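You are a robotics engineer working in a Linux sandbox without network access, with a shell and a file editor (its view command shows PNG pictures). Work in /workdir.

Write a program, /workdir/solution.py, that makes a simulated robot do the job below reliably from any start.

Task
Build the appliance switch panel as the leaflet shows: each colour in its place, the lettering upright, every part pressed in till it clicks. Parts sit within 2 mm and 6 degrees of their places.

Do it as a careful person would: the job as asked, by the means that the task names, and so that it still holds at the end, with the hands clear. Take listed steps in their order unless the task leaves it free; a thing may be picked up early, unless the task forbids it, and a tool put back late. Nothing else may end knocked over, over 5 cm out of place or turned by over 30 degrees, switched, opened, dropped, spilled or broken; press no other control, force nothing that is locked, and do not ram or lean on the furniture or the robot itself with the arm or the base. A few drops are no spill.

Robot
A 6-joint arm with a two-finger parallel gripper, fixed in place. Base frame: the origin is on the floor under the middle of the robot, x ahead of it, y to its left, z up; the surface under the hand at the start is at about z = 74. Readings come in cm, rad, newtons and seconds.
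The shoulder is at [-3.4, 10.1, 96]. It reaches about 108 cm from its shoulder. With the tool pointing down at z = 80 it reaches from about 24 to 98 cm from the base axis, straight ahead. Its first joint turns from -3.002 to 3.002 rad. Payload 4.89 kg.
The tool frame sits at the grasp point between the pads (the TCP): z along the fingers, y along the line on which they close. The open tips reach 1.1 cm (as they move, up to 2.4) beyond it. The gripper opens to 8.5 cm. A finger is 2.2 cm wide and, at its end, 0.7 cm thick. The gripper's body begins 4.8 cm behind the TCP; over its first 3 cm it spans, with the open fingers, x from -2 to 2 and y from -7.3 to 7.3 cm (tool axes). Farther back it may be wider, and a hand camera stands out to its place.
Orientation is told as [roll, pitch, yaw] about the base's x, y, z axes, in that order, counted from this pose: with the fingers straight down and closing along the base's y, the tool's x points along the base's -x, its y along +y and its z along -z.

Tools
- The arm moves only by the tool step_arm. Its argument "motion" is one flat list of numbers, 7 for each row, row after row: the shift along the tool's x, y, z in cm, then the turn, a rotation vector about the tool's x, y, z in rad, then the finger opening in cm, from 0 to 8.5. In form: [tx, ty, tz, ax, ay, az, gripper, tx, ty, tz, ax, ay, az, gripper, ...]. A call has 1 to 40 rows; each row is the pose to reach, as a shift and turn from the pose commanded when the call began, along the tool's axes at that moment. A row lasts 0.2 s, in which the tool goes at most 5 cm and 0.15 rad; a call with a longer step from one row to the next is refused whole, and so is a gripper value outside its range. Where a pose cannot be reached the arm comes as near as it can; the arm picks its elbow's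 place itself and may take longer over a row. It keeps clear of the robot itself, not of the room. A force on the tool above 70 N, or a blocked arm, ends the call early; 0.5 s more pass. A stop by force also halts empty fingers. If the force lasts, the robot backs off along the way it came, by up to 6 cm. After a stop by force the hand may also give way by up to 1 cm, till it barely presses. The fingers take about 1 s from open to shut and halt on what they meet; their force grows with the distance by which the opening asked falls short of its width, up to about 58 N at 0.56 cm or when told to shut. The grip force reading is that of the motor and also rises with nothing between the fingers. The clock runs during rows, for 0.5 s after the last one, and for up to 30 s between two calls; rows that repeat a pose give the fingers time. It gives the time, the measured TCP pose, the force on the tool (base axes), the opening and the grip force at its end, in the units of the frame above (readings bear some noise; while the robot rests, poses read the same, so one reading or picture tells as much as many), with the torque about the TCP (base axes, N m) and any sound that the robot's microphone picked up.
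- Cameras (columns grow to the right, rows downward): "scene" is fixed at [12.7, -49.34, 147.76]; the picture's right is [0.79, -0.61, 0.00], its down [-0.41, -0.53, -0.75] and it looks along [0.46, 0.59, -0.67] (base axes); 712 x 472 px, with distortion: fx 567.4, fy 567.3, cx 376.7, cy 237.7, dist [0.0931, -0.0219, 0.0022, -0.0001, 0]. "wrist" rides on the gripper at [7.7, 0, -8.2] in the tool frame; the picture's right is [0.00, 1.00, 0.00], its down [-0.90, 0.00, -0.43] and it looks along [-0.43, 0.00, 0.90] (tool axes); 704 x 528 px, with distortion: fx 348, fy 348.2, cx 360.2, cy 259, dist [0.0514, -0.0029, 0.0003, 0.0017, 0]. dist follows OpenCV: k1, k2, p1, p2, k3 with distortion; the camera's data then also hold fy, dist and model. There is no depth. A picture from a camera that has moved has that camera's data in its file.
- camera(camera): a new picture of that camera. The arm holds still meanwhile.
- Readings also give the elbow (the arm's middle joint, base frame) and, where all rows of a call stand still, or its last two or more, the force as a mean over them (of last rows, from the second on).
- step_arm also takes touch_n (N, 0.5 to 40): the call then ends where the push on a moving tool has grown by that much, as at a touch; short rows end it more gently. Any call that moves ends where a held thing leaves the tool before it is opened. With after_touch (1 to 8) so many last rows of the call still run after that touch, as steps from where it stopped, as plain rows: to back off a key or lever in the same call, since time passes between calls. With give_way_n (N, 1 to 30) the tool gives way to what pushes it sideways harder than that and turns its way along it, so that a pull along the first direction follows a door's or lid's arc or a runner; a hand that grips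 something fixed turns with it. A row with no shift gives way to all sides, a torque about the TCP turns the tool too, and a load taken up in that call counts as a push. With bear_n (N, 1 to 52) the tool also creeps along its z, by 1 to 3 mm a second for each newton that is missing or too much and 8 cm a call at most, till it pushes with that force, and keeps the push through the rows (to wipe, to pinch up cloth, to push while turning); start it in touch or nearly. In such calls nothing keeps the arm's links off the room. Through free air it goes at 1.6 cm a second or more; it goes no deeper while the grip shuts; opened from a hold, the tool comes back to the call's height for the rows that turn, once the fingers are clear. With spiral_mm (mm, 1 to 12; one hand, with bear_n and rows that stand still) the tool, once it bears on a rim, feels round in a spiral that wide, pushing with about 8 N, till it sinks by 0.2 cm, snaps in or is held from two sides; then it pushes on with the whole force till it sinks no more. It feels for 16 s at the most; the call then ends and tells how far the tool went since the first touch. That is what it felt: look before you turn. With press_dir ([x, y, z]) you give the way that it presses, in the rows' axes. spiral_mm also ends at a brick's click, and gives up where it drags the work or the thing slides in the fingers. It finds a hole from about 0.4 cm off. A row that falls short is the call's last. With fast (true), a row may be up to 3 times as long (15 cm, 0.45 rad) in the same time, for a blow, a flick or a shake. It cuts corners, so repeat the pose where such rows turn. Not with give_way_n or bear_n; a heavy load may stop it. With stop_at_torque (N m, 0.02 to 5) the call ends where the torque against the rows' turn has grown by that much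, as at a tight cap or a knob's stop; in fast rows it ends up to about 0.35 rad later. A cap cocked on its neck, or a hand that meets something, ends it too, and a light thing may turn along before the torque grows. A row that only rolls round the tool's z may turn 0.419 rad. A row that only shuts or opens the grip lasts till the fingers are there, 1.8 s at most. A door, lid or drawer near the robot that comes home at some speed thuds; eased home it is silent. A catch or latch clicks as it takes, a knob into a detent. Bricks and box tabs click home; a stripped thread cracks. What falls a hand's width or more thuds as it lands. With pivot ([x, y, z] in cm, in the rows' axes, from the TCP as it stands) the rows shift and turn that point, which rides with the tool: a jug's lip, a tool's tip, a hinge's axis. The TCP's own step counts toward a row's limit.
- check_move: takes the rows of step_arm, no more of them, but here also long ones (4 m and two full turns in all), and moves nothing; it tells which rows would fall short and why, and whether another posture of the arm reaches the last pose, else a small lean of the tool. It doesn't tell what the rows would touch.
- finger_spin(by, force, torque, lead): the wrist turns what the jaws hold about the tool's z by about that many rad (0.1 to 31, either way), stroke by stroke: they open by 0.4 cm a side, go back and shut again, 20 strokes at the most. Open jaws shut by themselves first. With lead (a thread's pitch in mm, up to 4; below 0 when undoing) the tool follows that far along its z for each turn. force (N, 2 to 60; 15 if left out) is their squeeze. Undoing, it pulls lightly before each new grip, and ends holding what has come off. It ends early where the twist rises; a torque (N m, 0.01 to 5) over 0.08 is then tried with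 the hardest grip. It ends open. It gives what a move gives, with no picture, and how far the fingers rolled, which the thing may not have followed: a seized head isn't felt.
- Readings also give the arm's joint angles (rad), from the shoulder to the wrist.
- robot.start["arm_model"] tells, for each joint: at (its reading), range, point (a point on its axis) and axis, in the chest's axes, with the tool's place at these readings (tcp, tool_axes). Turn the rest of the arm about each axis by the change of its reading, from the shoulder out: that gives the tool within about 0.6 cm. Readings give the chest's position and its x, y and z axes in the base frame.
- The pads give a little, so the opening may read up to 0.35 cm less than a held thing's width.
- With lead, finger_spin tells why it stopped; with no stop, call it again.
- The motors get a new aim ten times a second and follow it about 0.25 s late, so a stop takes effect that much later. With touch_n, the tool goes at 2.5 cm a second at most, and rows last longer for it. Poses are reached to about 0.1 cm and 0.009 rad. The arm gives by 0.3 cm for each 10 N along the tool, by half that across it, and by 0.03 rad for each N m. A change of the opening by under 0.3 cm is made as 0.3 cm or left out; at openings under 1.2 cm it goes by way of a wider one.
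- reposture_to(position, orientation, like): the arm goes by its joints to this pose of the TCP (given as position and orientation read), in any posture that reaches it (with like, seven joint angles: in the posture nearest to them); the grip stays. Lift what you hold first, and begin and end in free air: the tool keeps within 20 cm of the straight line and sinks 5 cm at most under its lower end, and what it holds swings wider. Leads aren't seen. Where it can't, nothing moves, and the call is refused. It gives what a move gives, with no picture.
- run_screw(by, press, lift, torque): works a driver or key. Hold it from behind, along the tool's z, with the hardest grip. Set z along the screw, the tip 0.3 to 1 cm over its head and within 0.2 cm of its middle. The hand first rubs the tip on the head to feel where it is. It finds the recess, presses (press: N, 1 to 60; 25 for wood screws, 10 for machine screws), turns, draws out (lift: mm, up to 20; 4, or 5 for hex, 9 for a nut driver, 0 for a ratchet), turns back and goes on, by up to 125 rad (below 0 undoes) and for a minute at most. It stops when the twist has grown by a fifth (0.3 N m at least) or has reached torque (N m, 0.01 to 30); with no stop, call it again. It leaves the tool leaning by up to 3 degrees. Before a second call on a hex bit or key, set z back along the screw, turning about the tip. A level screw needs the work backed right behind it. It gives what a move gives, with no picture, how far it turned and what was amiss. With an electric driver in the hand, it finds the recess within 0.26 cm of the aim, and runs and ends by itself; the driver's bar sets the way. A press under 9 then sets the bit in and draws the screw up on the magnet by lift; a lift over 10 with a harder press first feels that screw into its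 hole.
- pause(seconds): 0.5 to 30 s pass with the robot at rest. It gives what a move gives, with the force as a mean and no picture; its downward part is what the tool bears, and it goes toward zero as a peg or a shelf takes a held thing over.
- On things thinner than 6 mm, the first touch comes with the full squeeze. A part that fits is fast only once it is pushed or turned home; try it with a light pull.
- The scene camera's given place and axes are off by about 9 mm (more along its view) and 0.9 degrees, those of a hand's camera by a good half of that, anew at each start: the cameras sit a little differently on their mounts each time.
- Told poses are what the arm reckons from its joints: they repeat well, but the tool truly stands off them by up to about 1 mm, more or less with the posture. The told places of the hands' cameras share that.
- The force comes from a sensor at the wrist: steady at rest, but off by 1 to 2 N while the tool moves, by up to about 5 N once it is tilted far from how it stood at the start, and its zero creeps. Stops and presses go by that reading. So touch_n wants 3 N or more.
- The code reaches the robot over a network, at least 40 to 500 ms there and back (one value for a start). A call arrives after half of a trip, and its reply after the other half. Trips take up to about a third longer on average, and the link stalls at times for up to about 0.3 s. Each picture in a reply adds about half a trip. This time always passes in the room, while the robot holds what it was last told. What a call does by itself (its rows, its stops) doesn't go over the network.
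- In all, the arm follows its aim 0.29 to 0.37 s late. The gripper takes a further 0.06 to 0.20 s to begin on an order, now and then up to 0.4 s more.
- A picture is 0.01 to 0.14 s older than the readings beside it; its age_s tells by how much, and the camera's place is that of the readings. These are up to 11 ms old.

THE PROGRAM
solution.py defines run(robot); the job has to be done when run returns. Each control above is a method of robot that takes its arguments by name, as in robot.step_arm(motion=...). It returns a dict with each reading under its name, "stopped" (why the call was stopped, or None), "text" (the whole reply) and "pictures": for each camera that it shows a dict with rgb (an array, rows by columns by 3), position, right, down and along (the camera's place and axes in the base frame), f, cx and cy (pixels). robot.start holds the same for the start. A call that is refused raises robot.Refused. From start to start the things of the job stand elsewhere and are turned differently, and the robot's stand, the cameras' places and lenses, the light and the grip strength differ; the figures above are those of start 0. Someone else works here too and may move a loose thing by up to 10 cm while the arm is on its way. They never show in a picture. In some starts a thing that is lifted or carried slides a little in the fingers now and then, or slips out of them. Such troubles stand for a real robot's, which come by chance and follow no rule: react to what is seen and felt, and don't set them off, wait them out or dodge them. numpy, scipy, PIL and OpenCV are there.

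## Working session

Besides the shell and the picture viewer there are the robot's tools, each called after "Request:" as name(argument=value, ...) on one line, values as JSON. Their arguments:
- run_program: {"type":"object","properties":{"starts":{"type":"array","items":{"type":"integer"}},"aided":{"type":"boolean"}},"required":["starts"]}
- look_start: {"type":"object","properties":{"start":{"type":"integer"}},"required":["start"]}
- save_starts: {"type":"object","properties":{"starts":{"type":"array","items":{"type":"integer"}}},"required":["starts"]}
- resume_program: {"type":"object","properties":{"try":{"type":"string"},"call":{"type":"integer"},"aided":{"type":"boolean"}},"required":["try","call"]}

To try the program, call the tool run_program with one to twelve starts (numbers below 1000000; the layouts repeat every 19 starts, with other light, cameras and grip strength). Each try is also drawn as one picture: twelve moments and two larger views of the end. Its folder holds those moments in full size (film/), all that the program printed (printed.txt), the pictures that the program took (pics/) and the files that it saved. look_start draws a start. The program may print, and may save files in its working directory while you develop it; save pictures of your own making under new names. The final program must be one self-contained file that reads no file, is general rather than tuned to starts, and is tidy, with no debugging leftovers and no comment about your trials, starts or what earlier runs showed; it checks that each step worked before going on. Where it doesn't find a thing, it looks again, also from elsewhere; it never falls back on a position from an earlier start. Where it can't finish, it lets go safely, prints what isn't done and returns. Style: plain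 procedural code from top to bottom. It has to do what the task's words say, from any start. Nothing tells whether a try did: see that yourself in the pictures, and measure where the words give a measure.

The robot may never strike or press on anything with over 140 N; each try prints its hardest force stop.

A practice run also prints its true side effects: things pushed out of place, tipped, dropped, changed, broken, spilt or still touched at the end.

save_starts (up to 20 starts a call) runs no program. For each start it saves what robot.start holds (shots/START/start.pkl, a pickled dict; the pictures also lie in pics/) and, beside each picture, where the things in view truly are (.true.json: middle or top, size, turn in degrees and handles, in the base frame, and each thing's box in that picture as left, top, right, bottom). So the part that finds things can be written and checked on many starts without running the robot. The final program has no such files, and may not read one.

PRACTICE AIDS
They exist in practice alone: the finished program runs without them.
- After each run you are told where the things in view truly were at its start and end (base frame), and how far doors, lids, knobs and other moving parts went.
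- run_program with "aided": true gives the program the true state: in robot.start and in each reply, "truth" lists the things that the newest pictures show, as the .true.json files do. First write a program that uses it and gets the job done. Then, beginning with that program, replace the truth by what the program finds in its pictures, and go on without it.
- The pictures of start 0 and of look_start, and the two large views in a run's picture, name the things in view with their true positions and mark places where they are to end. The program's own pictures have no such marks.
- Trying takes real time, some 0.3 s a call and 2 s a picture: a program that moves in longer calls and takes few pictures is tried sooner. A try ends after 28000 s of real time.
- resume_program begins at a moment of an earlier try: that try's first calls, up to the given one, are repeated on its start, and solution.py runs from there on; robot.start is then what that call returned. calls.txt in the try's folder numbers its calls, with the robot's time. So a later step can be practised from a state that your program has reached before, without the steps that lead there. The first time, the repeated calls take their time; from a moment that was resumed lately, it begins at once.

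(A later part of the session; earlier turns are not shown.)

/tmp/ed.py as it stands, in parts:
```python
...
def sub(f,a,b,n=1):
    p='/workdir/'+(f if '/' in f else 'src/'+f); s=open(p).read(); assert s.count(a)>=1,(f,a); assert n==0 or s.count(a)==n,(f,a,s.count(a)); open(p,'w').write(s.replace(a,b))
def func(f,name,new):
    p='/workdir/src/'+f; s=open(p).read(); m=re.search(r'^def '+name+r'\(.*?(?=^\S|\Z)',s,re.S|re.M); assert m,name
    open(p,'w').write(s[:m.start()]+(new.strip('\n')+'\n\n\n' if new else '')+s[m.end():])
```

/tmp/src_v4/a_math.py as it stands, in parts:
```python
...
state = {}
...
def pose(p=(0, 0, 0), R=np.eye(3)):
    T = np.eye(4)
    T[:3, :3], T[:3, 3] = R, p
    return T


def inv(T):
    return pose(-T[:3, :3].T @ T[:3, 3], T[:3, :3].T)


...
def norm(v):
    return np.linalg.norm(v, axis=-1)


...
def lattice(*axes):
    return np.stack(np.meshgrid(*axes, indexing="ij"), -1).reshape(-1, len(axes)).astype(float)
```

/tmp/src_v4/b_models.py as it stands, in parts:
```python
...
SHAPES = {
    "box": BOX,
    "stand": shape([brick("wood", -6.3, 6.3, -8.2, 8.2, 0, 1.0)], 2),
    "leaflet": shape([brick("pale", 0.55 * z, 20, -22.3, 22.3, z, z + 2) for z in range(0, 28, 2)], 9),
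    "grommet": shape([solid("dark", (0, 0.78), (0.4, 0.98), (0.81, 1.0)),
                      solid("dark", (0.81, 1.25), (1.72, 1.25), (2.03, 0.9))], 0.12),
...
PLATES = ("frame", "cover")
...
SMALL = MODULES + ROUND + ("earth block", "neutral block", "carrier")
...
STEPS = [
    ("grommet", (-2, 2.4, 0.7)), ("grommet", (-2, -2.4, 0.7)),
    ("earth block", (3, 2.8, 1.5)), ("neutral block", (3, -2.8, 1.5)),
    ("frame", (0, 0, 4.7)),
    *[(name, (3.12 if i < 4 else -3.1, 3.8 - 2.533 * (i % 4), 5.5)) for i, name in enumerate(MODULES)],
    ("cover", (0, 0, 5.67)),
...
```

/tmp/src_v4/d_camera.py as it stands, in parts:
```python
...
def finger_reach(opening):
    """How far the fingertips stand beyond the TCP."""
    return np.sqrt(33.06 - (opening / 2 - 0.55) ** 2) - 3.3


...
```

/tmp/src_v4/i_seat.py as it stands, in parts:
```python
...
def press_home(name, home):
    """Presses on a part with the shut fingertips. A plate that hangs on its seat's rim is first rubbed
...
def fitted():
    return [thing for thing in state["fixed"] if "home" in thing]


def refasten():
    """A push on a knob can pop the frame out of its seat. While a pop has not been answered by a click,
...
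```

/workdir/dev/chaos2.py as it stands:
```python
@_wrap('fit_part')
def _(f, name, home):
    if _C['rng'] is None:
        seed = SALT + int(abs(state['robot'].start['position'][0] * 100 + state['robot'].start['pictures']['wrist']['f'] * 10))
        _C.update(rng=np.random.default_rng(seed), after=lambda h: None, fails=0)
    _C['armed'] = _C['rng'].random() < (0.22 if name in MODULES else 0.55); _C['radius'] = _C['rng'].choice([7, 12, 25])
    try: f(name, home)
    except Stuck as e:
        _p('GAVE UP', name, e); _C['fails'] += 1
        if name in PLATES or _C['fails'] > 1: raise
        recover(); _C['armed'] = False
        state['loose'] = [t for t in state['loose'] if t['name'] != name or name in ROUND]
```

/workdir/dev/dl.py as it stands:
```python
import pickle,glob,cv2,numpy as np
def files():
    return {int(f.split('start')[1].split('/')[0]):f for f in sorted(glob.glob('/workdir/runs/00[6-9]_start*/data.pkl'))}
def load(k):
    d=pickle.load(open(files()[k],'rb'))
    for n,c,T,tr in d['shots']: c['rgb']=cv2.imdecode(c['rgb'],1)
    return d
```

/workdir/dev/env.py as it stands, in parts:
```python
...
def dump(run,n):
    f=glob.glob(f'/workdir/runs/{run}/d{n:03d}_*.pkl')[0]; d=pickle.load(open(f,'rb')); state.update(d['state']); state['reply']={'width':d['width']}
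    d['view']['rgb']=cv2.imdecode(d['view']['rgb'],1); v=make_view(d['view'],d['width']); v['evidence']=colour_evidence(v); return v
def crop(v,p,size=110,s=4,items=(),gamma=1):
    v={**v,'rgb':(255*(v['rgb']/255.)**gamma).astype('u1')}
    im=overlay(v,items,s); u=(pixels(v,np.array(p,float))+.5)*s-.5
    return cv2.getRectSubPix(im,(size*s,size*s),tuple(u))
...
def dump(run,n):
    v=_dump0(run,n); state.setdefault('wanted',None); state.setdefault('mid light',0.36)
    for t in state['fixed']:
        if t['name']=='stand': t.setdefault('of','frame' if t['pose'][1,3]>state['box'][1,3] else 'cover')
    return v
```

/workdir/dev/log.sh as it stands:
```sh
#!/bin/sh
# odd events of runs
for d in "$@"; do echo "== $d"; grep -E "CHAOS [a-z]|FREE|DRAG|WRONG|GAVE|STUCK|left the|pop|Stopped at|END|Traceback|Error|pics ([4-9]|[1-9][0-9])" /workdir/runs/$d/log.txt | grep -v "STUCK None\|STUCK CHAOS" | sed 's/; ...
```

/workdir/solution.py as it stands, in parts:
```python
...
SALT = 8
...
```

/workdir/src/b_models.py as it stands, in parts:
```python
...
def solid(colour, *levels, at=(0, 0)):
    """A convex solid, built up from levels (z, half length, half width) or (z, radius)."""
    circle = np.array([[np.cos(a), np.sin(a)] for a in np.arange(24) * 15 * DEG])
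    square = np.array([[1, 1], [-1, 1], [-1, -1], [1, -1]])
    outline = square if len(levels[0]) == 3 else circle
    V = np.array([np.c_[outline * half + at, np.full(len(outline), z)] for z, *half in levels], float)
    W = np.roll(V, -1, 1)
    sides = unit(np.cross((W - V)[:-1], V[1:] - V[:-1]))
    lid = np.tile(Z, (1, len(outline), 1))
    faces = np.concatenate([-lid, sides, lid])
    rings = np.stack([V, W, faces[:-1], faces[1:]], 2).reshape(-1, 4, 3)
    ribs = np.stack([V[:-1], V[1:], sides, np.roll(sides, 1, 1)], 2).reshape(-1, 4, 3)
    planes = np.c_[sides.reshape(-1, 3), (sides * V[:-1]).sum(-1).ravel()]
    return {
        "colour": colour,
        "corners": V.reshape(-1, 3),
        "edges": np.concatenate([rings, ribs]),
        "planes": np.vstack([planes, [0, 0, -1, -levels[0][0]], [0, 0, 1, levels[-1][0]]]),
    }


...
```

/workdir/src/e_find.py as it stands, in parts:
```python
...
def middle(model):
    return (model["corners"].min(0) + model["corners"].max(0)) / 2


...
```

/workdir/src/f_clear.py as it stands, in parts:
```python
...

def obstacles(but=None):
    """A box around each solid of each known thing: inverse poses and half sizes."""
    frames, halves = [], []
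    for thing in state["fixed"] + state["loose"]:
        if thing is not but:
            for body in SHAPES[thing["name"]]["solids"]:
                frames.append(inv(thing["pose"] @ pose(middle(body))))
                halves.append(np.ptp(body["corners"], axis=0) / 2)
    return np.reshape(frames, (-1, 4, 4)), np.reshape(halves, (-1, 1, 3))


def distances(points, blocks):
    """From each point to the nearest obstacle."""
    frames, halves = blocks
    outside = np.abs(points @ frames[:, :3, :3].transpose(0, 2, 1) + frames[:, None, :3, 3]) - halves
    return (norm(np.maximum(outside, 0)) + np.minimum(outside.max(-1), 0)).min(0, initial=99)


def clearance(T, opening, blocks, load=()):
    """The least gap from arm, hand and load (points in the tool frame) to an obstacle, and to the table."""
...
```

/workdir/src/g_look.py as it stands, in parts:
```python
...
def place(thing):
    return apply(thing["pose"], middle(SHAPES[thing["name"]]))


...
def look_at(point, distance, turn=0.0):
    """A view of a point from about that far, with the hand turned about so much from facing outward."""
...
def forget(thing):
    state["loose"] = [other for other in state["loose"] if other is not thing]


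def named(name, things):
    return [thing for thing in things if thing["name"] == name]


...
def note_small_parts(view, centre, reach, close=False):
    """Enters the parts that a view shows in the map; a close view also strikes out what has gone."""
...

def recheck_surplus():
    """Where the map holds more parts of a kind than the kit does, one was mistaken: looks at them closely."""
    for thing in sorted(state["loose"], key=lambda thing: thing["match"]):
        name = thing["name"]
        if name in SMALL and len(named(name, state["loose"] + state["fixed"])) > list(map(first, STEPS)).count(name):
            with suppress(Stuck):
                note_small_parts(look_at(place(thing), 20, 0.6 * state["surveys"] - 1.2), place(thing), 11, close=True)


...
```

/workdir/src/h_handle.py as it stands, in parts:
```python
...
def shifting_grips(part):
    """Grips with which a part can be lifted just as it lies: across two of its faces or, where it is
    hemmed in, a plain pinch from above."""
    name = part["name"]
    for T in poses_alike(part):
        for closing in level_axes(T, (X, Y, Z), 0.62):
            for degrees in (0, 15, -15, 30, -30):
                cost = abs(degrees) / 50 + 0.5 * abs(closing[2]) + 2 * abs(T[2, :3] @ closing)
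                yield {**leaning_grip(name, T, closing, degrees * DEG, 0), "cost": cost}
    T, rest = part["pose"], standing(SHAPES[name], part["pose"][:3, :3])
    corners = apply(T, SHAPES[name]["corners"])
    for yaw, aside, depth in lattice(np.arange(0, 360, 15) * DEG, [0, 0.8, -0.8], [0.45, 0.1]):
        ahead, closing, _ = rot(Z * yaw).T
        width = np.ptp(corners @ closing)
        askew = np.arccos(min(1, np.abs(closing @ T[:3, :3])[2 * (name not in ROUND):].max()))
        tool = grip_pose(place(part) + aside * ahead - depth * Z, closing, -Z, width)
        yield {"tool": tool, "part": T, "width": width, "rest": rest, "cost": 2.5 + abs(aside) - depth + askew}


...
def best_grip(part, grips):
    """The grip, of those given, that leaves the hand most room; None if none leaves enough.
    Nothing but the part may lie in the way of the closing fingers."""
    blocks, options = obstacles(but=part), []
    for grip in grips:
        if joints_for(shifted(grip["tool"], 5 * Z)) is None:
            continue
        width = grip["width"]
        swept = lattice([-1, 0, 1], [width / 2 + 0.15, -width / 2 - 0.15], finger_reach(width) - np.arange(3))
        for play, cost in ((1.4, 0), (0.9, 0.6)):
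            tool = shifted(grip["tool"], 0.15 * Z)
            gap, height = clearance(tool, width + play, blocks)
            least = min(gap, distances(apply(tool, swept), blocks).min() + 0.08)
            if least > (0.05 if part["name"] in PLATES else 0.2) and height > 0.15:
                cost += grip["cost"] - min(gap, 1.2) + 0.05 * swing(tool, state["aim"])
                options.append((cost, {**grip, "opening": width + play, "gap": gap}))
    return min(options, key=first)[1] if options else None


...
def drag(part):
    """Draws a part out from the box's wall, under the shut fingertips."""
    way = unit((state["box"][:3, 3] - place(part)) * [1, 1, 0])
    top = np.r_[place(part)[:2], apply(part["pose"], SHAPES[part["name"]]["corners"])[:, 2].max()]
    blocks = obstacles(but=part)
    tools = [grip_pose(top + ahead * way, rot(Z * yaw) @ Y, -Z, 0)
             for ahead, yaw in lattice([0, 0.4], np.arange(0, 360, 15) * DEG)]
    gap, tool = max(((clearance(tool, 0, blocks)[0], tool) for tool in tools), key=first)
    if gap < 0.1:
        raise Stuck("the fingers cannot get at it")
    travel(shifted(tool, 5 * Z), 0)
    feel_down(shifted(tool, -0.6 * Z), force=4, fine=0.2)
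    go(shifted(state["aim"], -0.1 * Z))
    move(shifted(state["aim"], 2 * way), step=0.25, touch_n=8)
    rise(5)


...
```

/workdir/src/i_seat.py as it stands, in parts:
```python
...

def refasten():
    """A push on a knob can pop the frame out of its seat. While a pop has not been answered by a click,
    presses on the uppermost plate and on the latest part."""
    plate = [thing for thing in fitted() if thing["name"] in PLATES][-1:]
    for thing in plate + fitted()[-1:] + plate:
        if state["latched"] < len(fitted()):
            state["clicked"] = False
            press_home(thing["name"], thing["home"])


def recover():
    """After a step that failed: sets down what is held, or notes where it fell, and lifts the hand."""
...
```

View /tmp/o.png

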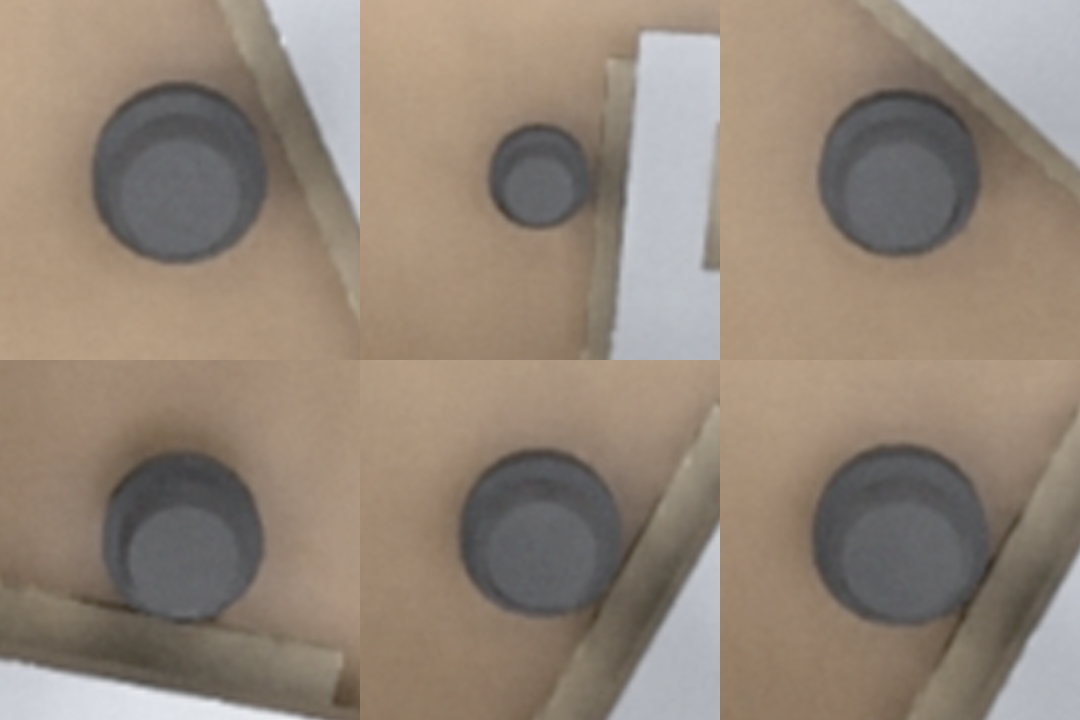

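```bash
cd /workdir && sed -n '/^\[325/,$p' runs/022_start50/log.txt | cut -c1-220 | head -50; echo; sed -n '/^\[491/,$p' runs/022_start51/log.txt | cut -c1-220 | head -70
```

```text
[325 p40]     SLID earth block [ 0.02 -2.89  2.5 ] tilt 180 call 3 at [2.97 2.74 7.13] w 0.0
[325 p40]  CHAOS earth block [2.97 2.74 7.13]
[325 p40]  STUCK CHAOS ['insert', 'line_up', 'travel', 'go']
[325 p40]  RECOVER held earth block 0.0 [2.97 2.74 7.13]
[348 p45]   FREE earth block at [5.9 2.7 2.3] tilt 178 match 0.80 ('err', array([0.04, 0.01, 0.08]), 180)
[348 p45]  locate earth block [5.89 2.74 3.02] tilt 178 match 0.80 sight 1.00 [] pics 5 
[368 p45]  STUCK the fingers did not close on it ['fit_part', 'fetch', 'make_room', 'pick']
[368 p45]  pick earth block [  0.   0. -60.] w 2.41/3.43 open 4.8 True
[368 p45]  RECOVER held None 2.41 [6.76 2.22 4.35]
[395 p50]   FREE earth block at [6.3 3.4 2.2] tilt 98 match 0.81 ('err', array([-0.04,  0.01, -0.01]), 180)
[395 p50]  locate earth block [7.03 3.35 2.33] tilt 98 match 0.81 sight 1.00 [] pics 5 WRONG [-0.  0. -0.] 180
[420 p50]  STUCK it is held fast ['fit_part', 'fetch', 'make_room', 'pick']
[420 p50]  pick earth block [ 0.  0. 75.] w 3.07/2.54 open 3.9 True
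[420 p50]  RECOVER held None 3.07 [6.44 3.26 9.65]
[443 p55]   FREE earth block at [6.4 3.4 2.3] tilt 178 match 0.79 ('err', array([0.04, 0.02, 0.08]), 180)
[443 p55]  locate earth block [6.42 3.37 3.02] tilt 178 match 0.79 sight 1.00 [] pics 5 
[475 p55]  STUCK it is held fast ['fit_part', 'fetch', 'make_room', 'pick']
[475 p55]  pick earth block [  0.   0. -45.] w 4.29/3.72 open 5.1 True
[475 p55]  RECOVER held None 4.29 [7.01 2.8  9.19]
[498 p60]   FREE earth block at [6.4 3.4 2.3] tilt 179 match 0.80 ('err', array([0.05, 0.05, 0.07]), 180)
[498 p60]  locate earth block [6.43 3.38 3.01] tilt 179 match 0.80 sight 1.00 [] pics 5 
[530 p60]  STUCK it is held fast ['fit_part', 'fetch', 'make_room', 'pick']
[530 p60]  pick earth block [  0.   0. -45.] w 4.39/3.69 open 5.1 True
[530 p60] GAVE UP earth block it is held fast
[530 p60]  RECOVER held None 4.39 [6.93 2.82 9.3 ]
[536 p60] END calls 161 real 543 cpu 93 None

[491 p48]     SLID neutral block [0.15 3.94 6.5 ] tilt 90 call 3 at [ 4.14  0.64 10.99] w 0.0
[491 p48]  CHAOS neutral block [ 4.14  0.64 10.99]
[491 p48]  STUCK CHAOS ['insert', 'line_up', 'travel', 'go']
[491 p48]  RECOVER held neutral block 0.0 [ 4.14  0.64 10.99]
[515 p53]   FREE neutral block at [0.3 0.9 2.2] tilt 92 match 0.93 ('err', array([0.09, 0.  , 0.06]), 90)
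[515 p53]  locate neutral block [-0.29  1.17  2.19] tilt 92 match 0.93 sight 1.00 [] pics 5 
[527 p53]    touch [-0.09  0.01  0.52  0.08 -0.08 -0.19] F [0.1, -0.1, 0.4]
[531 p53]   DRAG neutral block [0.1, -0.6, -0.6]
[552 p58]   FREE neutral block at [0.4 0.7 2.1] tilt 92 match 0.94 ('err', array([0.03, 0.01, 0.03]), 90)
[552 p58]  locate neutral block [-0.26  0.98  2.16] tilt 92 match 0.94 sight 1.00 [] pics 5 
[564 p58]    touch [ 0.   -0.02  0.52  0.    0.    0.1 ] F [0.1, -0.2, 0.4]
[569 p58]   DRAG neutral block [0.2, -0.6, -0.3]
[591 p63]   FREE neutral block at [0.3 0.4 2.1] tilt 92 match 0.95 ('err', array([0.06, 0.03, 0.04]), 90)
[591 p63]  locate neutral block [-0.33  0.7   2.16] tilt 92 match 0.95 sight 1.00 [] pics 5 
[605 p63]    touch [ 0.06 -0.01  0.51  0.08  0.08  0.22] F [0.1, -0.5, 0.6]
[610 p63]   DRAG neutral block [0.4, -0.4, -0.3]
[634 p68]   FREE neutral block at [0.2 0.1 2.2] tilt 91 match 0.95 ('err', array([ 0.08, -0.  ,  0.07]), 90)
[634 p68]  locate neutral block [-0.41  0.47  2.19] tilt 91 match 0.95 sight 1.00 [] pics 5 
[646 p68]     move pop None F [0.1, 1.1, 3.6] w 1.45 [1.04 0.19 4.47]
[646 p68]  STUCK the fingers did not close on it ['fit_part', 'fetch', 'make_room', 'pick']
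[646 p68]  pick neutral block [0. 0. 0.] w 1.45/4.14 open 5.5 True
[646 p68]  RECOVER held None 1.45 [1.04 0.19 4.47]
[672 p73]   FREE neutral block at [-0.6  0.2  2.1] tilt 92 match 0.86 ('err', array([0.02, 0.02, 0.04]), 90)
[672 p73]  locate neutral block [-0.66  0.87  2.16] tilt 92 match 0.86 sight 1.00 [] pics 5 
[684 p73]    touch [ 0.05  0.02  0.52  0.15 -0.09 -0.01] F [0.2, -0.2, 0.2]
[688 p73]   DRAG neutral block [-0.1, -0.3, -0.4]
[710 p78]   FREE neutral block at [-0.6  0.2  2.1] tilt 90 match 0.80 ('err', array([0.11, 0.  , 0.03]), 90)
[710 p78]  locate neutral block [-0.55 -0.55  2.14] tilt 90 match 0.80 sight 1.00 [] pics 5 
[721 p78]    touch [ 0.01 -0.03  0.53  0.11  0.06  0.17] F [0.0, -0.1, 1.7]
[723 p78]     move None stopped in row 1: the force on the tool passed its limit at 70 N (the readings are from after the stop); the commanded pose is now the measured one F [0.3, -0.3, 0.1] w 0.0 [-0.57  0.11  5.13]
[723 p78]  STUCK stopped in row 1: the force on the tool passed its limit at 70 N (the readings are from after the stop); the commanded pose is now the measured one ['fetch', 'make_room', 'drag', 'go']
[723 p78]  RECOVER held None 0.0 [-0.57  0.11  5.13]
[745 p83]   FREE neutral block at [-0.5  0.1  2.2] tilt 92 match 0.83 ('err', array([0.04, 0.05, 0.07]), 90)
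[745 p83]  locate neutral block [-0.54  0.8   2.2 ] tilt 92 match 0.83 sight 1.00 [] pics 5 
[756 p83]    touch [ 0.06  0.01  0.48 -0.11  0.23  0.17] F [0.4, -0.5, 1.0]
[760 p83]   DRAG neutral block [0.1, -0.1, -0.3]
[780 p88]   FREE neutral block at [-0.2  0.   2.2] tilt 91 match 0.82 ('err', array([ 0.05, -0.03,  0.1 ]), 90)
[780 p88]  locate neutral block [-0.2  -0.68  2.21] tilt 91 match 0.82 sight 1.00 [] pics 5 
[795 p88]  pick neutral block [0. 0. 0.] w 1.39/1.48 open 2.9 True
[802 p88]    touch [ 0.09  0.02  0.36 -0.   -0.17 -0.11] F [-0.1, -0.3, 0.8]
[808 p89]  locate neutral block [-20.9  24.7   0.6] tilt 90 match 0.98 sight 1.00 [] pics 1 
[821 p89]  pick neutral block [ 43.  -0. -90.] w 4.00/4.00 open 5.4 True
[828 p89]    touch [-0.06 -0.05  0.29 -0.03 -0.14 -0.11] F [0.1, -0.8, 4.2]
[836 p90]  locate neutral block [-20.95  21.22   0.  ] tilt 0 match 1.00 sight 1.00 [] pics 1 
[847 p91]  pick neutral block [  0.  -0. -10.] w 1.19/1.20 open 2.6 False
[850 p92]   held [-0.   -0.    0.   -0.   -0.17  0.01] match 0.90 (153, 153) [(array([ 0.08, -0.06,  0.04]), 90.0, 0)]
[850 p92]   panel [-0.02 -0.03  0.  ] lean [  0.2  -0.  -89.8]
[857 p92]   push [((0.23),[-1.5,-3.5,5.0]),((0.22),12.1),((0.09),20.2),((0.09),0.5)] click [-0.  -0.1] [-0.7, -4.6, 0.5]
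[868 p92]    touch [-0.01  0.05  0.18 -0.    0.   -0.1 ] F [0.2, 0.1, 0.9]
[877 p92]   push [((0.28),[0.2,0.1,0.9]),((0.28),8.1),((0.27),18.4),((0.27),25.6),((0.26),35.6),((0.26),43.0),((0.26),52.8),((0.28),1.4)] NOCLICK [0.04 0.  ] [0.1, 0.0, 1.4]
[878 p92]  STUCK end of test ['_run_module_as_main', '_run_code', '<module>', 'run']
[878 p92]  RECOVER held None 0.0 [ 2.99 -2.73  9.28]
[884 p92] END calls 294 real 757 cpu 99 1, the hardest at 70 N
```

```bash
cd /workdir && cat > /tmp/a.py <<'E'
exec(open('/workdir/dev/env.py').read())
ims=[]
for run,n in (('022_start50',45),('022_start50',55),('022_start50',54),('022_start51',53),('022_start51',68),('022_start51',78)):
    v=dump(run,n); p=state['box'][:3,3]+([3,2,2] if '50' in run else [0,0,2])
    ims.append(crop(v,p,220,2,gamma=0.8))
cv2.imwrite('/tmp/o.png',np.vstack([np.hstack(ims[:3]),np.hstack(ims[3:])]))
E
python /tmp/a.py
```

```text
(no output)
```

View /tmp/o.png

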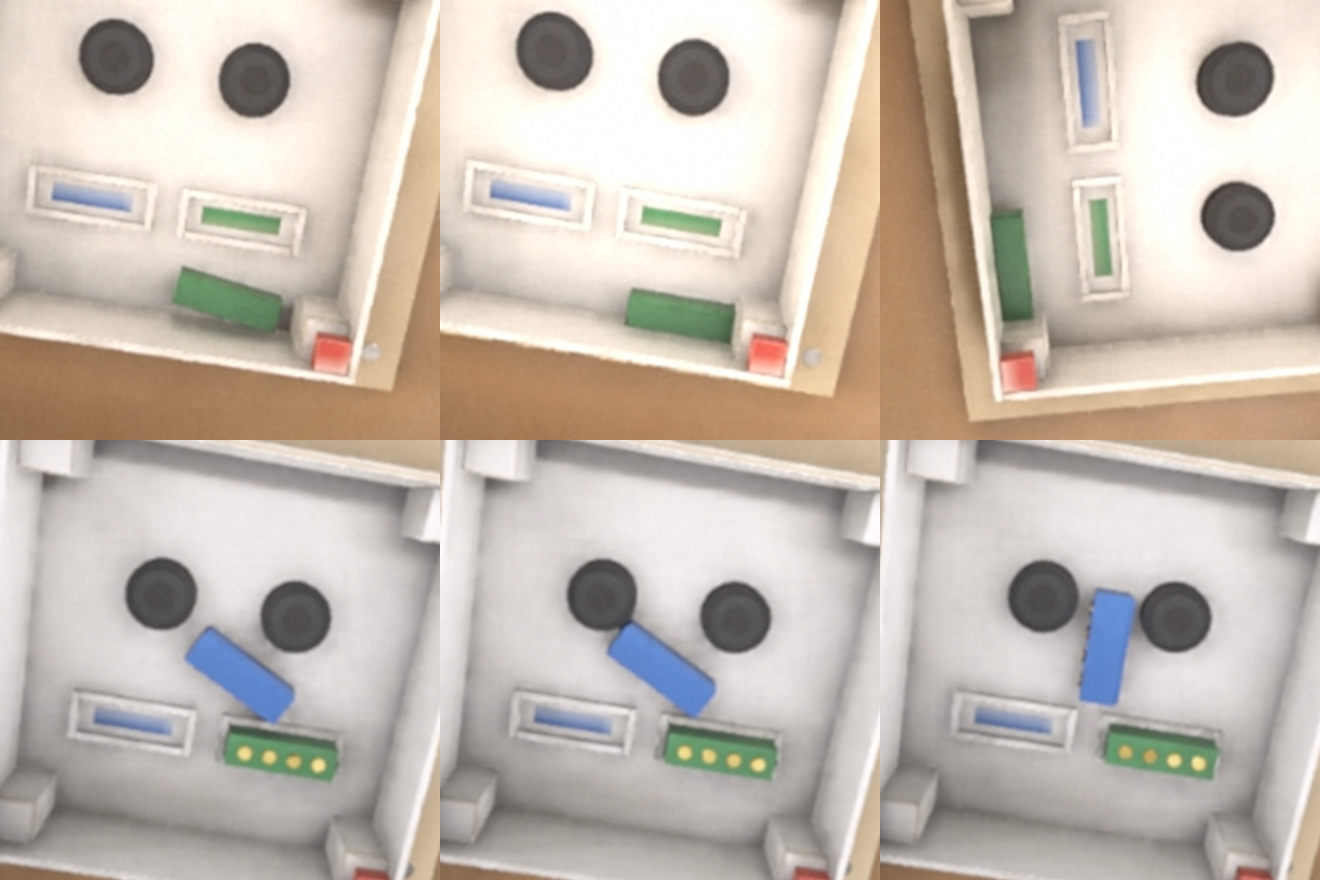

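```bash
cd /workdir && cp -r src /tmp/src_v5 && cat /tmp/ed.py && cat > /tmp/e1.py <<'E'
exec(open('/tmp/ed.py').read())
sub('h_handle', '''swept = lattice([-1, 0, 1], [width / 2 + 0.15, -width / 2 - 0.15], finger_reach(width) - np.arange(3))''',
 '''swept = lattice([-1, 0, 1], np.linspace(-1, 1, 11) * (width / 2 + 0.15), finger_reach(width) - np.arange(3))''')
sub('h_handle', '''        yield {"tool": tool, "part": T, "width": width, "rest": rest, "cost": 2.5 + abs(aside) - depth + askew}''',
 '''        yield {"tool": tool, "part": T, "width": width, "rest": rest, "cost": 2.5 + abs(aside) - depth + 3 * askew}''')
sub('h_handle', 'lattice([0, 0.4], np.arange', 'lattice([0, 0.4, 0.8], np.arange')
func('f_clear', 'obstacles', '''def obstacles(but=None):
    """A box or a cylinder around each solid of each known thing: inverse poses, half sizes, and which are round."""
    frames, halves, cylinders = [], [], []
    for thing in state["fixed"] + state["loose"]:
        if thing is not but:
            for body in SHAPES[thing["name"]]["solids"]:
                frames.append(inv(thing["pose"] @ pose(middle(body))))
                halves.append(np.ptp(body["corners"], axis=0) / 2)
                cylinders.append(body["round"])
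    return np.reshape(frames, (-1, 4, 4)), np.reshape(halves, (-1, 1, 3)), np.array(cylinders, bool)
''')
func('f_clear', 'distances', '''def distances(points, blocks):
    """From each point to the nearest obstacle."""
    frames, halves, cylinders = blocks
    local = np.abs(points @ frames[:, :3, :3].transpose(0, 2, 1) + frames[:, None, :3, 3])
    local[cylinders, :, :2] = norm(local[cylinders, :, :2])[..., None] * [1, 0]
    outside = local - halves
    return (norm(np.maximum(outside, 0)) + np.minimum(outside.max(-1), 0)).min(0, initial=99)
''')
sub('b_models', '''        "colour": colour,
''', '''        "colour": colour,
        "round": outline is circle,
''')
func('i_seat', 'refasten', '''def refasten():
    """A push on one part can pop another out of its seat. While a pop has not been answered by a click,
    presses on the uppermost plate and on the parts fitted after it."""
    plate, layer = [], []
    for thing in fitted():
        plate, layer = ([thing], []) if thing["name"] in PLATES else (plate, [thing] + layer)
    for thing in plate + layer + plate:
        if state["latched"] < len(fitted()):
            state["clicked"] = False
            press_home(thing["name"], thing["home"])
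''')
func('g_look', 'recheck_surplus', '''def in_surplus(thing):
    name = thing["name"]
    return name in SMALL and len(named(name, state["loose"] + state["fixed"])) > list(map(first, STEPS)).count(name)


def recheck_surplus():
    """Where the map holds more parts of a kind than the kit does, one was mistaken. Looks at them closely and,
    if that does not settle it, strikes out the one that matches worst."""
    for thing in filter(in_surplus, sorted(state["loose"], key=itemgetter("match"))):
        with suppress(Stuck):
            note_small_parts(look_at(place(thing), 20, 0.6 * state["surveys"] - 1.2), place(thing), 11, close=True)
    for thing in filter(in_surplus, sorted(state["loose"], key=itemgetter("match"))):
        forget(thing)
''')
E
python /tmp/e1.py && cat dev/chaos.py dev/chaos2.py && grep -n "SALT" dev/*.py | head
```

```text
import re
def sub(f,a,b,n=1):
    p='/workdir/'+(f if '/' in f else 'src/'+f); s=open(p).read(); assert s.count(a)>=1,(f,a); assert n==0 or s.count(a)==n,(f,a,s.count(a)); open(p,'w').write(s.replace(a,b))
def func(f,name,new):
    p='/workdir/src/'+f; s=open(p).read(); m=re.search(r'^def '+name+r'\(.*?(?=^\S|\Z)',s,re.S|re.M); assert m,name
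    open(p,'w').write(s[:m.start()]+(new.strip('\n')+'\n\n\n' if new else '')+s[m.end():])Traceback (most recent call last):
  File "/tmp/e1.py", line 2, in <module>
    sub('h_handle', '''swept = lattice([-1, 0, 1], [width / 2 + 0.15, -width / 2 - 0.15], finger_reach(width) - np.arange(3))''',
    ~~~^^^^^^^^^^^^^^^^^^^^^^^^^^^^^^^^^^^^^^^^^^^^^^^^^^^^^^^^^^^^^^^^^^^^^^^^^^^^^^^^^^^^^^^^^^^^^^^^^^^^^^^^^^^^^^^^^^^^^^^^^^
     '''swept = lattice([-1, 0, 1], np.linspace(-1, 1, 11) * (width / 2 + 0.15), finger_reach(width) - np.arange(3))''')
     ^^^^^^^^^^^^^^^^^^^^^^^^^^^^^^^^^^^^^^^^^^^^^^^^^^^^^^^^^^^^^^^^^^^^^^^^^^^^^^^^^^^^^^^^^^^^^^^^^^^^^^^^^^^^^^^^^^^
  File "<string>", line 3, in sub
FileNotFoundError: [Errno 2] No such file or directory: '/workdir/src/h_handle'
```

```bash
cd /workdir && sed -i -E "s/(sub|func)\('([a-z]_[a-z]+)'/\1('\2.py'/" /tmp/e1.py && python /tmp/e1.py && cat dev/chaos.py dev/chaos2.py && grep -n "SALT" dev/*.py | head; tail -30 solution.py | head -5; grep -n "^SALT" solution.py
```

```text
# ======== chaos: drops parts on purpose
_C = dict(armed=False, rng=None, count=0)
def _drop(rows, k):
    origin, motion, w = state['aim'], [], state['reply']['width']
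    for i, row in enumerate(rows[:k + 2]):
        local = inv(origin) @ row
        motion += [*local[:3, 3], *rotvec(local[:3, :3]), state['opening'] if i < k else min(8.5, w + 1.2)]
    reply = state['robot'].step_arm(motion=[float(v) for v in motion])
    state.update(reply=reply, tool=reported_pose(reply), aim=reported_pose(reply))
    _C['armed'] = False
    move(state['aim'], opening=0)
    state['reply'] = {**state['reply'], 'stopped': 'CHAOS'}
@_wrap('move')
def _(f, *targets, **k):
    h = state['held']
    if _C['armed'] and h and 'look' in h and len(targets) > 2 and 'touch_n' not in k and apart(targets[-1][:3, 3], state['box'][:3, 3]) < 6:
        rows = []
        for t in targets: rows += between(rows[-1] if rows else state['aim'], t, 4.0)
        near = [i for i, r in enumerate(rows[:38]) if apart(r[:3, 3], state['box'][:3, 3]) < _C['radius'] + 6 * (h['name'] in PLATES)]
        far = [i for i in near if apart(rows[i][:3, 3], targets[-1][:3, 3]) > 1.5] + near[-1:]
        if far:
            _drop(rows, max(0, _C['rng'].choice(far) - 1)); _C['count'] += 1
            _p(' CHAOS', h['name'], _rel(state['tool'])); _C['after'](h); return False
    return f(*targets, **k)
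@_wrap('fit_part')
def _(f, name, home):
    if _C['rng'] is None:
        seed = SALT + int(abs(state['robot'].start['position'][0] * 100 + state['robot'].start['pictures']['wrist']['f'] * 10))
        _C.update(rng=np.random.default_rng(seed), after=lambda h: None, fails=0)
    _C['armed'] = _C['rng'].random() < (0.22 if name in MODULES else 0.55); _C['radius'] = _C['rng'].choice([7, 12, 25])
    try: f(name, home)
    except Stuck as e:
        _p('GAVE UP', name, e); _C['fails'] += 1
        if name in PLATES or _C['fails'] > 1: raise
        recover(); _C['armed'] = False
        state['loose'] = [t for t in state['loose'] if t['name'] != name or name in ROUND]
dev/chaos2.py:4:        seed = SALT + int(abs(state['robot'].start['position'][0] * 100 + state['robot'].start['pictures']['wrist']['f'] * 10))
dev/chaos3.py:5:        seed = SALT + int(abs(state['robot'].start['position'][0] * 100 + state['robot'].start['pictures']['wrist']['f'] * 10))
    reply = state['robot'].step_arm(motion=[float(v) for v in motion])
    state.update(reply=reply, tool=reported_pose(reply), aim=reported_pose(reply))
    _C['armed'] = False
    move(state['aim'], opening=0)
    state['reply'] = {**state['reply'], 'stopped': 'CHAOS'}
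1889:SALT = 8
```

```bash
cd /workdir && cat > dev/chaosbuild.sh <<'E'
#!/bin/sh
# usage: chaosbuild.sh 2|3 SALT
cd /workdir; (cat src/[a-z]_*.py dev/hook.py dev/chaos.py; echo "SALT = $2"; cat dev/chaos$1.py) > solution.py; python -m py_compile solution.py && wc -l solution.py
E
chmod +x dev/chaosbuild.sh; dev/chaosbuild.sh 3 8
```

```text
1913 solution.py
```

Request:
run_program(starts=[50,51,56], aided=true)

```text
start 50: the program ran to its end; ended at 462 s after 223 calls; force stops 0; side effects: none; picture: runs/023_start50/film.png
truly, at the start (base frame, cm): cable grommet middle [81.2, 10.3, 75.0], turned -73.0 degrees; cable grommet middle [87.5, 10.1, 75.0], turned -7.0 degrees; earth terminal block middle [85.3, 49.2, 74.7], turned -111.0 degrees; neutral terminal block middle [62.8, 26.1, 74.7], turned -147.0 degrees; grid frame middle [66.5, 41.0, 75.6], turned -90.0 degrees; oven switch module middle [62.0, -7.5, 75.2], turned 90.0 degrees; hob switch module middle [64.2, -18.2, 75.2], turned 97.0 degrees; fridge switch module middle [84.3, -31.1, 75.2], turned 154.0 degrees; dishwasher switch module middle [52.6, 5.6, 75.2], turned 33.0 degrees; dimmer module middle [50.5, -9.1, 75.2], turned 138.0 degrees; fan module middle [66.2, -26.2, 75.2], turned 140.0 degrees; microwave switch module middle [86.3, 2.6, 75.2], turned -104.0 degrees; fuse module middle [70.1, -7.4, 75.2], turned 26.0 degrees; cover plate middle [83.5, -12.0, 75.6], turned -90.0 degrees; fuse carrier middle [76.4, 53.2, 74.9], turned -21.0 degrees; control knob middle [51.2, 15.1, 74.7], turned 132.0 degrees
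truly, at the end (base frame, cm): cable grommet middle [65.5, 13.4, 75.7], turned 59.0 degrees; cable grommet middle [65.5, 8.6, 75.7], turned 130.0 degrees; earth terminal block middle [70.5, 13.8, 76.2], turned -90.0 degrees; neutral terminal block middle [70.5, 8.2, 76.2], turned -90.0 degrees; grid frame middle [66.5, 41.0, 75.6], turned -90.0 degrees; oven switch module middle [62.0, -7.5, 75.2], turned 90.0 degrees; hob switch module middle [64.2, -18.2, 75.2], turned 97.0 degrees; fridge switch module middle [84.3, -31.1, 75.2], turned 154.0 degrees; dishwasher switch module middle [52.6, 5.6, 75.2], turned 33.0 degrees; dimmer module middle [50.5, -9.1, 75.2], turned 138.0 degrees; fan module middle [66.2, -26.2, 75.2], turned 140.0 degrees; microwave switch module middle [86.3, 2.6, 75.2], turned -104.0 degrees; fuse module middle [70.1, -7.4, 75.2], turned 26.0 degrees; cover plate middle [83.5, -12.0, 75.6], turned -90.0 degrees; fuse carrier middle [76.4, 53.2, 74.9], turned -21.0 degrees; control knob middle [51.2, 15.1, 74.7], turned 132.0 degrees
Stopped at the frame: end of test. Not fitted: frame, oven, hob, fridge, dishwasher, dimmer, fan, microwave, fuse, cover, knob, knob, carrier.

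start 51: the program ran to its end; ended at 646 s after 261 calls; force stops 0; side effects: none; picture: runs/023_start51/film.png
truly, at the start (base frame, cm): cable grommet middle [71.3, 34.7, 75.0], turned -127.0 degrees; cable grommet middle [74.0, 29.1, 75.0], turned 69.0 degrees; earth terminal block middle [56.0, 25.0, 74.7], turned -96.0 degrees; neutral terminal block middle [72.9, 45.8, 74.7], turned -168.0 degrees; grid frame middle [56.5, 41.0, 75.6], turned -90.0 degrees; oven switch module middle [36.4, -10.4, 75.2], turned 115.0 degrees; hob switch module middle [50.2, -14.2, 75.2], turned 28.0 degrees; fridge switch module middle [64.6, -25.7, 75.2], turned -172.0 degrees; dishwasher switch module middle [71.1, 1.2, 75.2], turned 59.0 degrees; dimmer module middle [59.0, -18.1, 75.2], turned -20.0 degrees; fan module middle [34.9, 3.2, 75.2], turned -91.0 degrees; microwave switch module middle [71.8, 19.2, 75.2], turned 126.0 degrees; fuse module middle [52.0, -22.4, 75.2], turned -146.0 degrees; cover plate middle [73.5, -12.0, 75.6], turned -90.0 degrees; fuse carrier middle [71.1, 12.9, 74.9], turned 88.0 degrees; control knob middle [44.1, 12.0, 74.7], turned -64.0 degrees
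truly, at the end (base frame, cm): cable grommet middle [55.5, 8.6, 75.7], turned 92.0 degrees; cable grommet middle [55.5, 13.4, 75.7], turned -36.0 degrees; earth terminal block middle [60.5, 13.8, 76.2], turned -90.0 degrees; neutral terminal block middle [60.5, 16.9, 76.1], turned 178.0 degrees; grid frame middle [56.5, 41.0, 75.6], turned -90.0 degrees; oven switch module middle [36.4, -10.4, 75.2], turned 115.0 degrees; hob switch module middle [50.2, -14.2, 75.2], turned 28.0 degrees; fridge switch module middle [64.6, -25.7, 75.2], turned -172.0 degrees; dishwasher switch module middle [71.1, 1.2, 75.2], turned 59.0 degrees; dimmer module middle [59.0, -18.1, 75.2], turned -20.0 degrees; fan module middle [34.9, 3.2, 75.2], turned -91.0 degrees; microwave switch module middle [71.8, 19.2, 75.2], turned 126.0 degrees; fuse module middle [52.0, -22.4, 75.2], turned -146.0 degrees; cover plate middle [73.5, -12.0, 75.6], turned -90.0 degrees; fuse carrier middle [71.1, 12.9, 74.9], turned 88.0 degrees; control knob middle [44.1, 12.0, 74.7], turned -64.0 degrees
Stopped at the neutral block: the fingers cannot get at it. Not fitted: neutral block, frame, oven, hob, fridge, dishwasher, dimmer, fan, microwave, fuse, cover, knob, knob, carrier.

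start 56: the program ran to its end; ended at 538 s after 219 calls; force stops 0; side effects: none; picture: runs/023_start56/film.png
truly, at the start (base frame, cm): cable grommet middle [51.7, 27.3, 75.0], turned -21.0 degrees; cable grommet middle [68.6, -0.3, 75.0], turned -65.0 degrees; earth terminal block middle [71.6, 9.8, 74.7], turned -144.0 degrees; neutral terminal block middle [70.1, 23.2, 74.7], turned -50.0 degrees; grid frame middle [56.5, 41.0, 75.6], turned -90.0 degrees; oven switch module middle [58.6, -34.1, 75.2], turned 146.0 degrees; hob switch module middle [43.2, -30.0, 75.2], turned 6.0 degrees; fridge switch module middle [60.4, -20.1, 75.2], turned 77.0 degrees; dishwasher switch module middle [60.2, -8.0, 75.2], turned -155.0 degrees; dimmer module middle [41.2, -22.1, 75.2], turned -177.0 degrees; fan module middle [52.3, -9.0, 75.2], turned -153.0 degrees; microwave switch module middle [38.8, -3.0, 75.2], turned 35.0 degrees; fuse module middle [74.2, -23.7, 75.2], turned 80.0 degrees; cover plate middle [73.5, -12.0, 75.6], turned -90.0 degrees; fuse carrier middle [39.7, 9.4, 74.9], turned -79.0 degrees; control knob middle [61.9, 29.5, 74.7], turned 142.0 degrees
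truly, at the end (base frame, cm): cable grommet middle [55.5, 8.6, 75.7], turned 63.0 degrees; cable grommet middle [55.5, 13.4, 75.7], turned 93.0 degrees; earth terminal block middle [60.5, 13.8, 76.2], turned -90.0 degrees; neutral terminal block middle [60.5, 8.2, 76.2], turned -90.0 degrees; grid frame middle [56.5, 41.0, 75.6], turned -90.0 degrees; oven switch module middle [58.6, -34.1, 75.2], turned 146.0 degrees; hob switch module middle [43.2, -30.0, 75.2], turned 6.0 degrees; fridge switch module middle [60.4, -20.1, 75.2], turned 77.0 degrees; dishwasher switch module middle [60.2, -8.0, 75.2], turned -155.0 degrees; dimmer module middle [41.2, -22.1, 75.2], turned -177.0 degrees; fan module middle [52.3, -9.0, 75.2], turned -153.0 degrees; microwave switch module middle [38.8, -3.0, 75.2], turned 35.0 degrees; fuse module middle [74.2, -23.7, 75.2], turned 80.0 degrees; cover plate middle [73.5, -12.0, 75.6], turned -90.0 degrees; fuse carrier middle [39.7, 9.4, 74.9], turned -79.0 degrees; control knob middle [61.9, 29.5, 74.7], turned 142.0 degrees
Stopped at the frame: end of test. Not fitted: frame, oven, hob, fridge, dishwasher, dimmer, fan, microwave, fuse, cover, knob, knob, carrier.
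```

```bash
cd /workdir && W=175 dev/log.sh 023_start50 023_start51 023_start56
```

```text
== 023_start50
[83 p17] CHAOS grommet [ 2.3 1.48 11.13]
[107 p22] FREE grommet at [5. 0.9 2.4] tilt 3 match 0.82 ('err', ([ 0.01, 0.07, -0.11]), 0)
[107 p22] locate grommet [4.97 0.85 1.42] tilt 3 match 0.82 pics 5 
[147 p25] STUCK the fingers did not close on it ['fit_part', 'fetch', 'pick']
[170 p28] CHAOS grommet [ 1.17 -0.91 11.11]
[306 p38] CHAOS earth block [2.98 2.76 7.11]
[330 p43] FREE earth block at [4.1 2.2 2.6] tilt 16 match 0.87 ('err', ([ 0.09, 0.07, -0.02]), 15)
[330 p43] locate earth block [3.86 2.19 1.95] tilt 16 match 0.87 pics 5 
[406 p48] CHAOS neutral block [ 3.04 -2.87 7.02]
[429 p53] FREE neutral block at [ 2.9 -1.4 2.6] tilt 8 match 0.93 ('err', ([-0.04, -0.01, 0.04]), 10)
[429 p53] locate neutral block [ 2.93 -1.28 1.89] tilt 8 match 0.93 pics 5 
[455 p55] STUCK end of test ['_run_module_as_main', '_run_code', '<module>', 'run']
[462 p55] END calls 164 real 320 cpu 49 None
== 023_start51
[84 p17] CHAOS grommet [ 1.76 5.56 11.09]
[107 p22] FREE grommet at [14.3 26.8 1. ] tilt 2 match 0.91 ('err', ([ 0.07, 0.02, -0. ]), 0)
[107 p22] locate grommet [14.32 26.73 -0.02] tilt 2 match 0.91 pics 5 
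[155 p26] CHAOS grommet [-2.01 -2.47 7.05]
[179 p31] FREE grommet at [-2.2 2.3 2.2] tilt 139 match 0.61 ('err', ([-0.09, -0.01, 0.5 ]), 0)
[201 p34] FREE grommet at [4. 6.4 2.8] tilt 83 match 0.44 ('err', ([6.12, 4.08, 1.1 ]), 0)
[224 p37] FREE grommet at [-2. -2.4 1.8] tilt 2 match 0.83 ('err', ([0.05, 0.04, 0.01]), 0)
[224 p37] locate grommet [-2.05 -2.4 0.8 ] tilt 2 match 0.83 pics 11 
[271 p41] CHAOS earth block [ 0.73 8.36 11.09]
[323 p47] CHAOS neutral block [ 4.08 0.6 11.06]
[346 p52] FREE neutral block at [3.1 5.8 2.5] tilt 100 match 0.80 ('err', ([ 0.1 , -0.11, 0.26]), 69)
[346 p52] locate neutral block [3.12 5.15 2.58] tilt 100 match 0.80 pics 5 WRONG [ 0.1 -0.1 0.3] 69
[368 p52] DRAG neutral block [0.3, -0.5, -0.6]
[390 p57] FREE neutral block at [3.1 5.8 2.7] tilt 99 match 0.80 ('err', ([ 0.04, -0.12, 0.46]), 70)
[390 p57] locate neutral block [3.07 5.13 2.77] tilt 99 match 0.80 pics 5 WRONG [ 0. -0.1 0.5] 70
[407 p57] DRAG neutral block [0.1, -0.6, -0.7]
[430 p62] FREE neutral block at [3. 5.8 2.4] tilt 98 match 0.80 ('err', ([ 0.03, -0.06, 0.29]), 90)
[430 p62] locate neutral block [2.96 5.08 2.48] tilt 98 match 0.80 pics 5 
[457 p62] DRAG neutral block [-0.1, -0.1, -0.4]
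[479 p67] FREE neutral block at [3. 5.7 2.1] tilt 99 match 0.77 ('err', ([ 0.07, -0.12, 0.01]), 90)
[479 p67] locate neutral block [3. 5.03 2.21] tilt 99 match 0.77 pics 5 
[479 p67] STUCK the fingers cannot get at it ['fit_part', 'fetch', 'make_room', 'drag']
[517 p72] FREE neutral block at [3. 5.8 2.3] tilt 97 match 0.81 ('err', ([ 0.05, -0.01, 0.2 ]), 90)
[517 p72] locate neutral block [2.98 5.14 2.38] tilt 97 match 0.81 pics 5 
[517 p72] STUCK the fingers cannot get at it ['fit_part', 'fetch', 'make_room', 'drag']
[544 p77] FREE neutral block at [2.9 5.9 2.6] tilt 97 match 0.79 ('err', ([0. , 0.06, 0.45]), 90)
[544 p77] locate neutral block [2.94 6.6 2.64] tilt 97 match 0.79 pics 5 
[570 p77] DRAG neutral block [0.3, -0.2, -0.7]
[592 p82] FREE neutral block at [3. 5.7 2.2] tilt 101 match 0.78 ('err', ([ 0.07, -0.18, 0.09]), 90)
[592 p82] locate neutral block [3. 4.97 2.31] tilt 101 match 0.78 pics 5 
[592 p82] STUCK the fingers cannot get at it ['fit_part', 'fetch', 'make_room', 'drag']
[628 p87] FREE neutral block at [3. 5.7 2.2] tilt 103 match 0.79 ('err', ([ 0.06, -0.14, 0.09]), 90)
[628 p87] locate neutral block [2.98 5.02 2.35] tilt 103 match 0.79 pics 5 
[628 p87] STUCK the fingers cannot get at it ['fit_part', 'fetch', 'make_room', 'drag']
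[628 p87] GAVE UP neutral block the fingers cannot get at it
[646 p87] END calls 170 real 489 cpu 151 None
== 023_start56
[94 p17] CHAOS grommet [-2.05 2.34 7.11]
[121 p22] FREE grommet at [-0.3 5.3 2.4] tilt 180 match 0.67 ('err', ([ 0.02, 0.01, -0.06]), 180)
[121 p22] locate grommet [-0.27 5.29 3.45] tilt 180 match 0.67 pics 5 
[213 p28] locate grommet [-16.66 24.71 0.67] tilt 60 match 0.75 pics 5 
[289 p33] CHAOS grommet [-3.25 3.82 11.14]
[313 p38] FREE grommet at [ 3.3 20.9 1.1] tilt 1 match 0.89 ('err', ([-0.04, -0.01, 0.06]), 0)
[313 p38] locate grommet [ 3.25 20.88 0.04] tilt 1 match 0.89 pics 5 
[365 p42] CHAOS earth block [2.99 2.8 7.18]
[391 p47] FREE earth block at [3. 2.8 2.4] tilt 5 match 0.83 ('err', ([-0.02, 0.03, 0.1 ]), 0)
[391 p47] locate earth block [2.92 2.81 1.7 ] tilt 5 match 0.83 pics 5 
[457 p52] CHAOS neutral block [ 2.96 -2.64 7.17]
[484 p57] FREE neutral block at [ 3.2 -2.8 2.4] tilt 15 match 0.87 ('err', ([0.19, 0. , 0.14]), 0)
[484 p57] locate neutral block [ 3.38 -2.81 1.76] tilt 15 match 0.87 pics 5 WRONG [0.2 0. 0.1] 0
[530 p60] STUCK end of test ['_run_module_as_main', '_run_code', '<module>', 'run']
[538 p60] END calls 155 real 369 cpu 65 None
```

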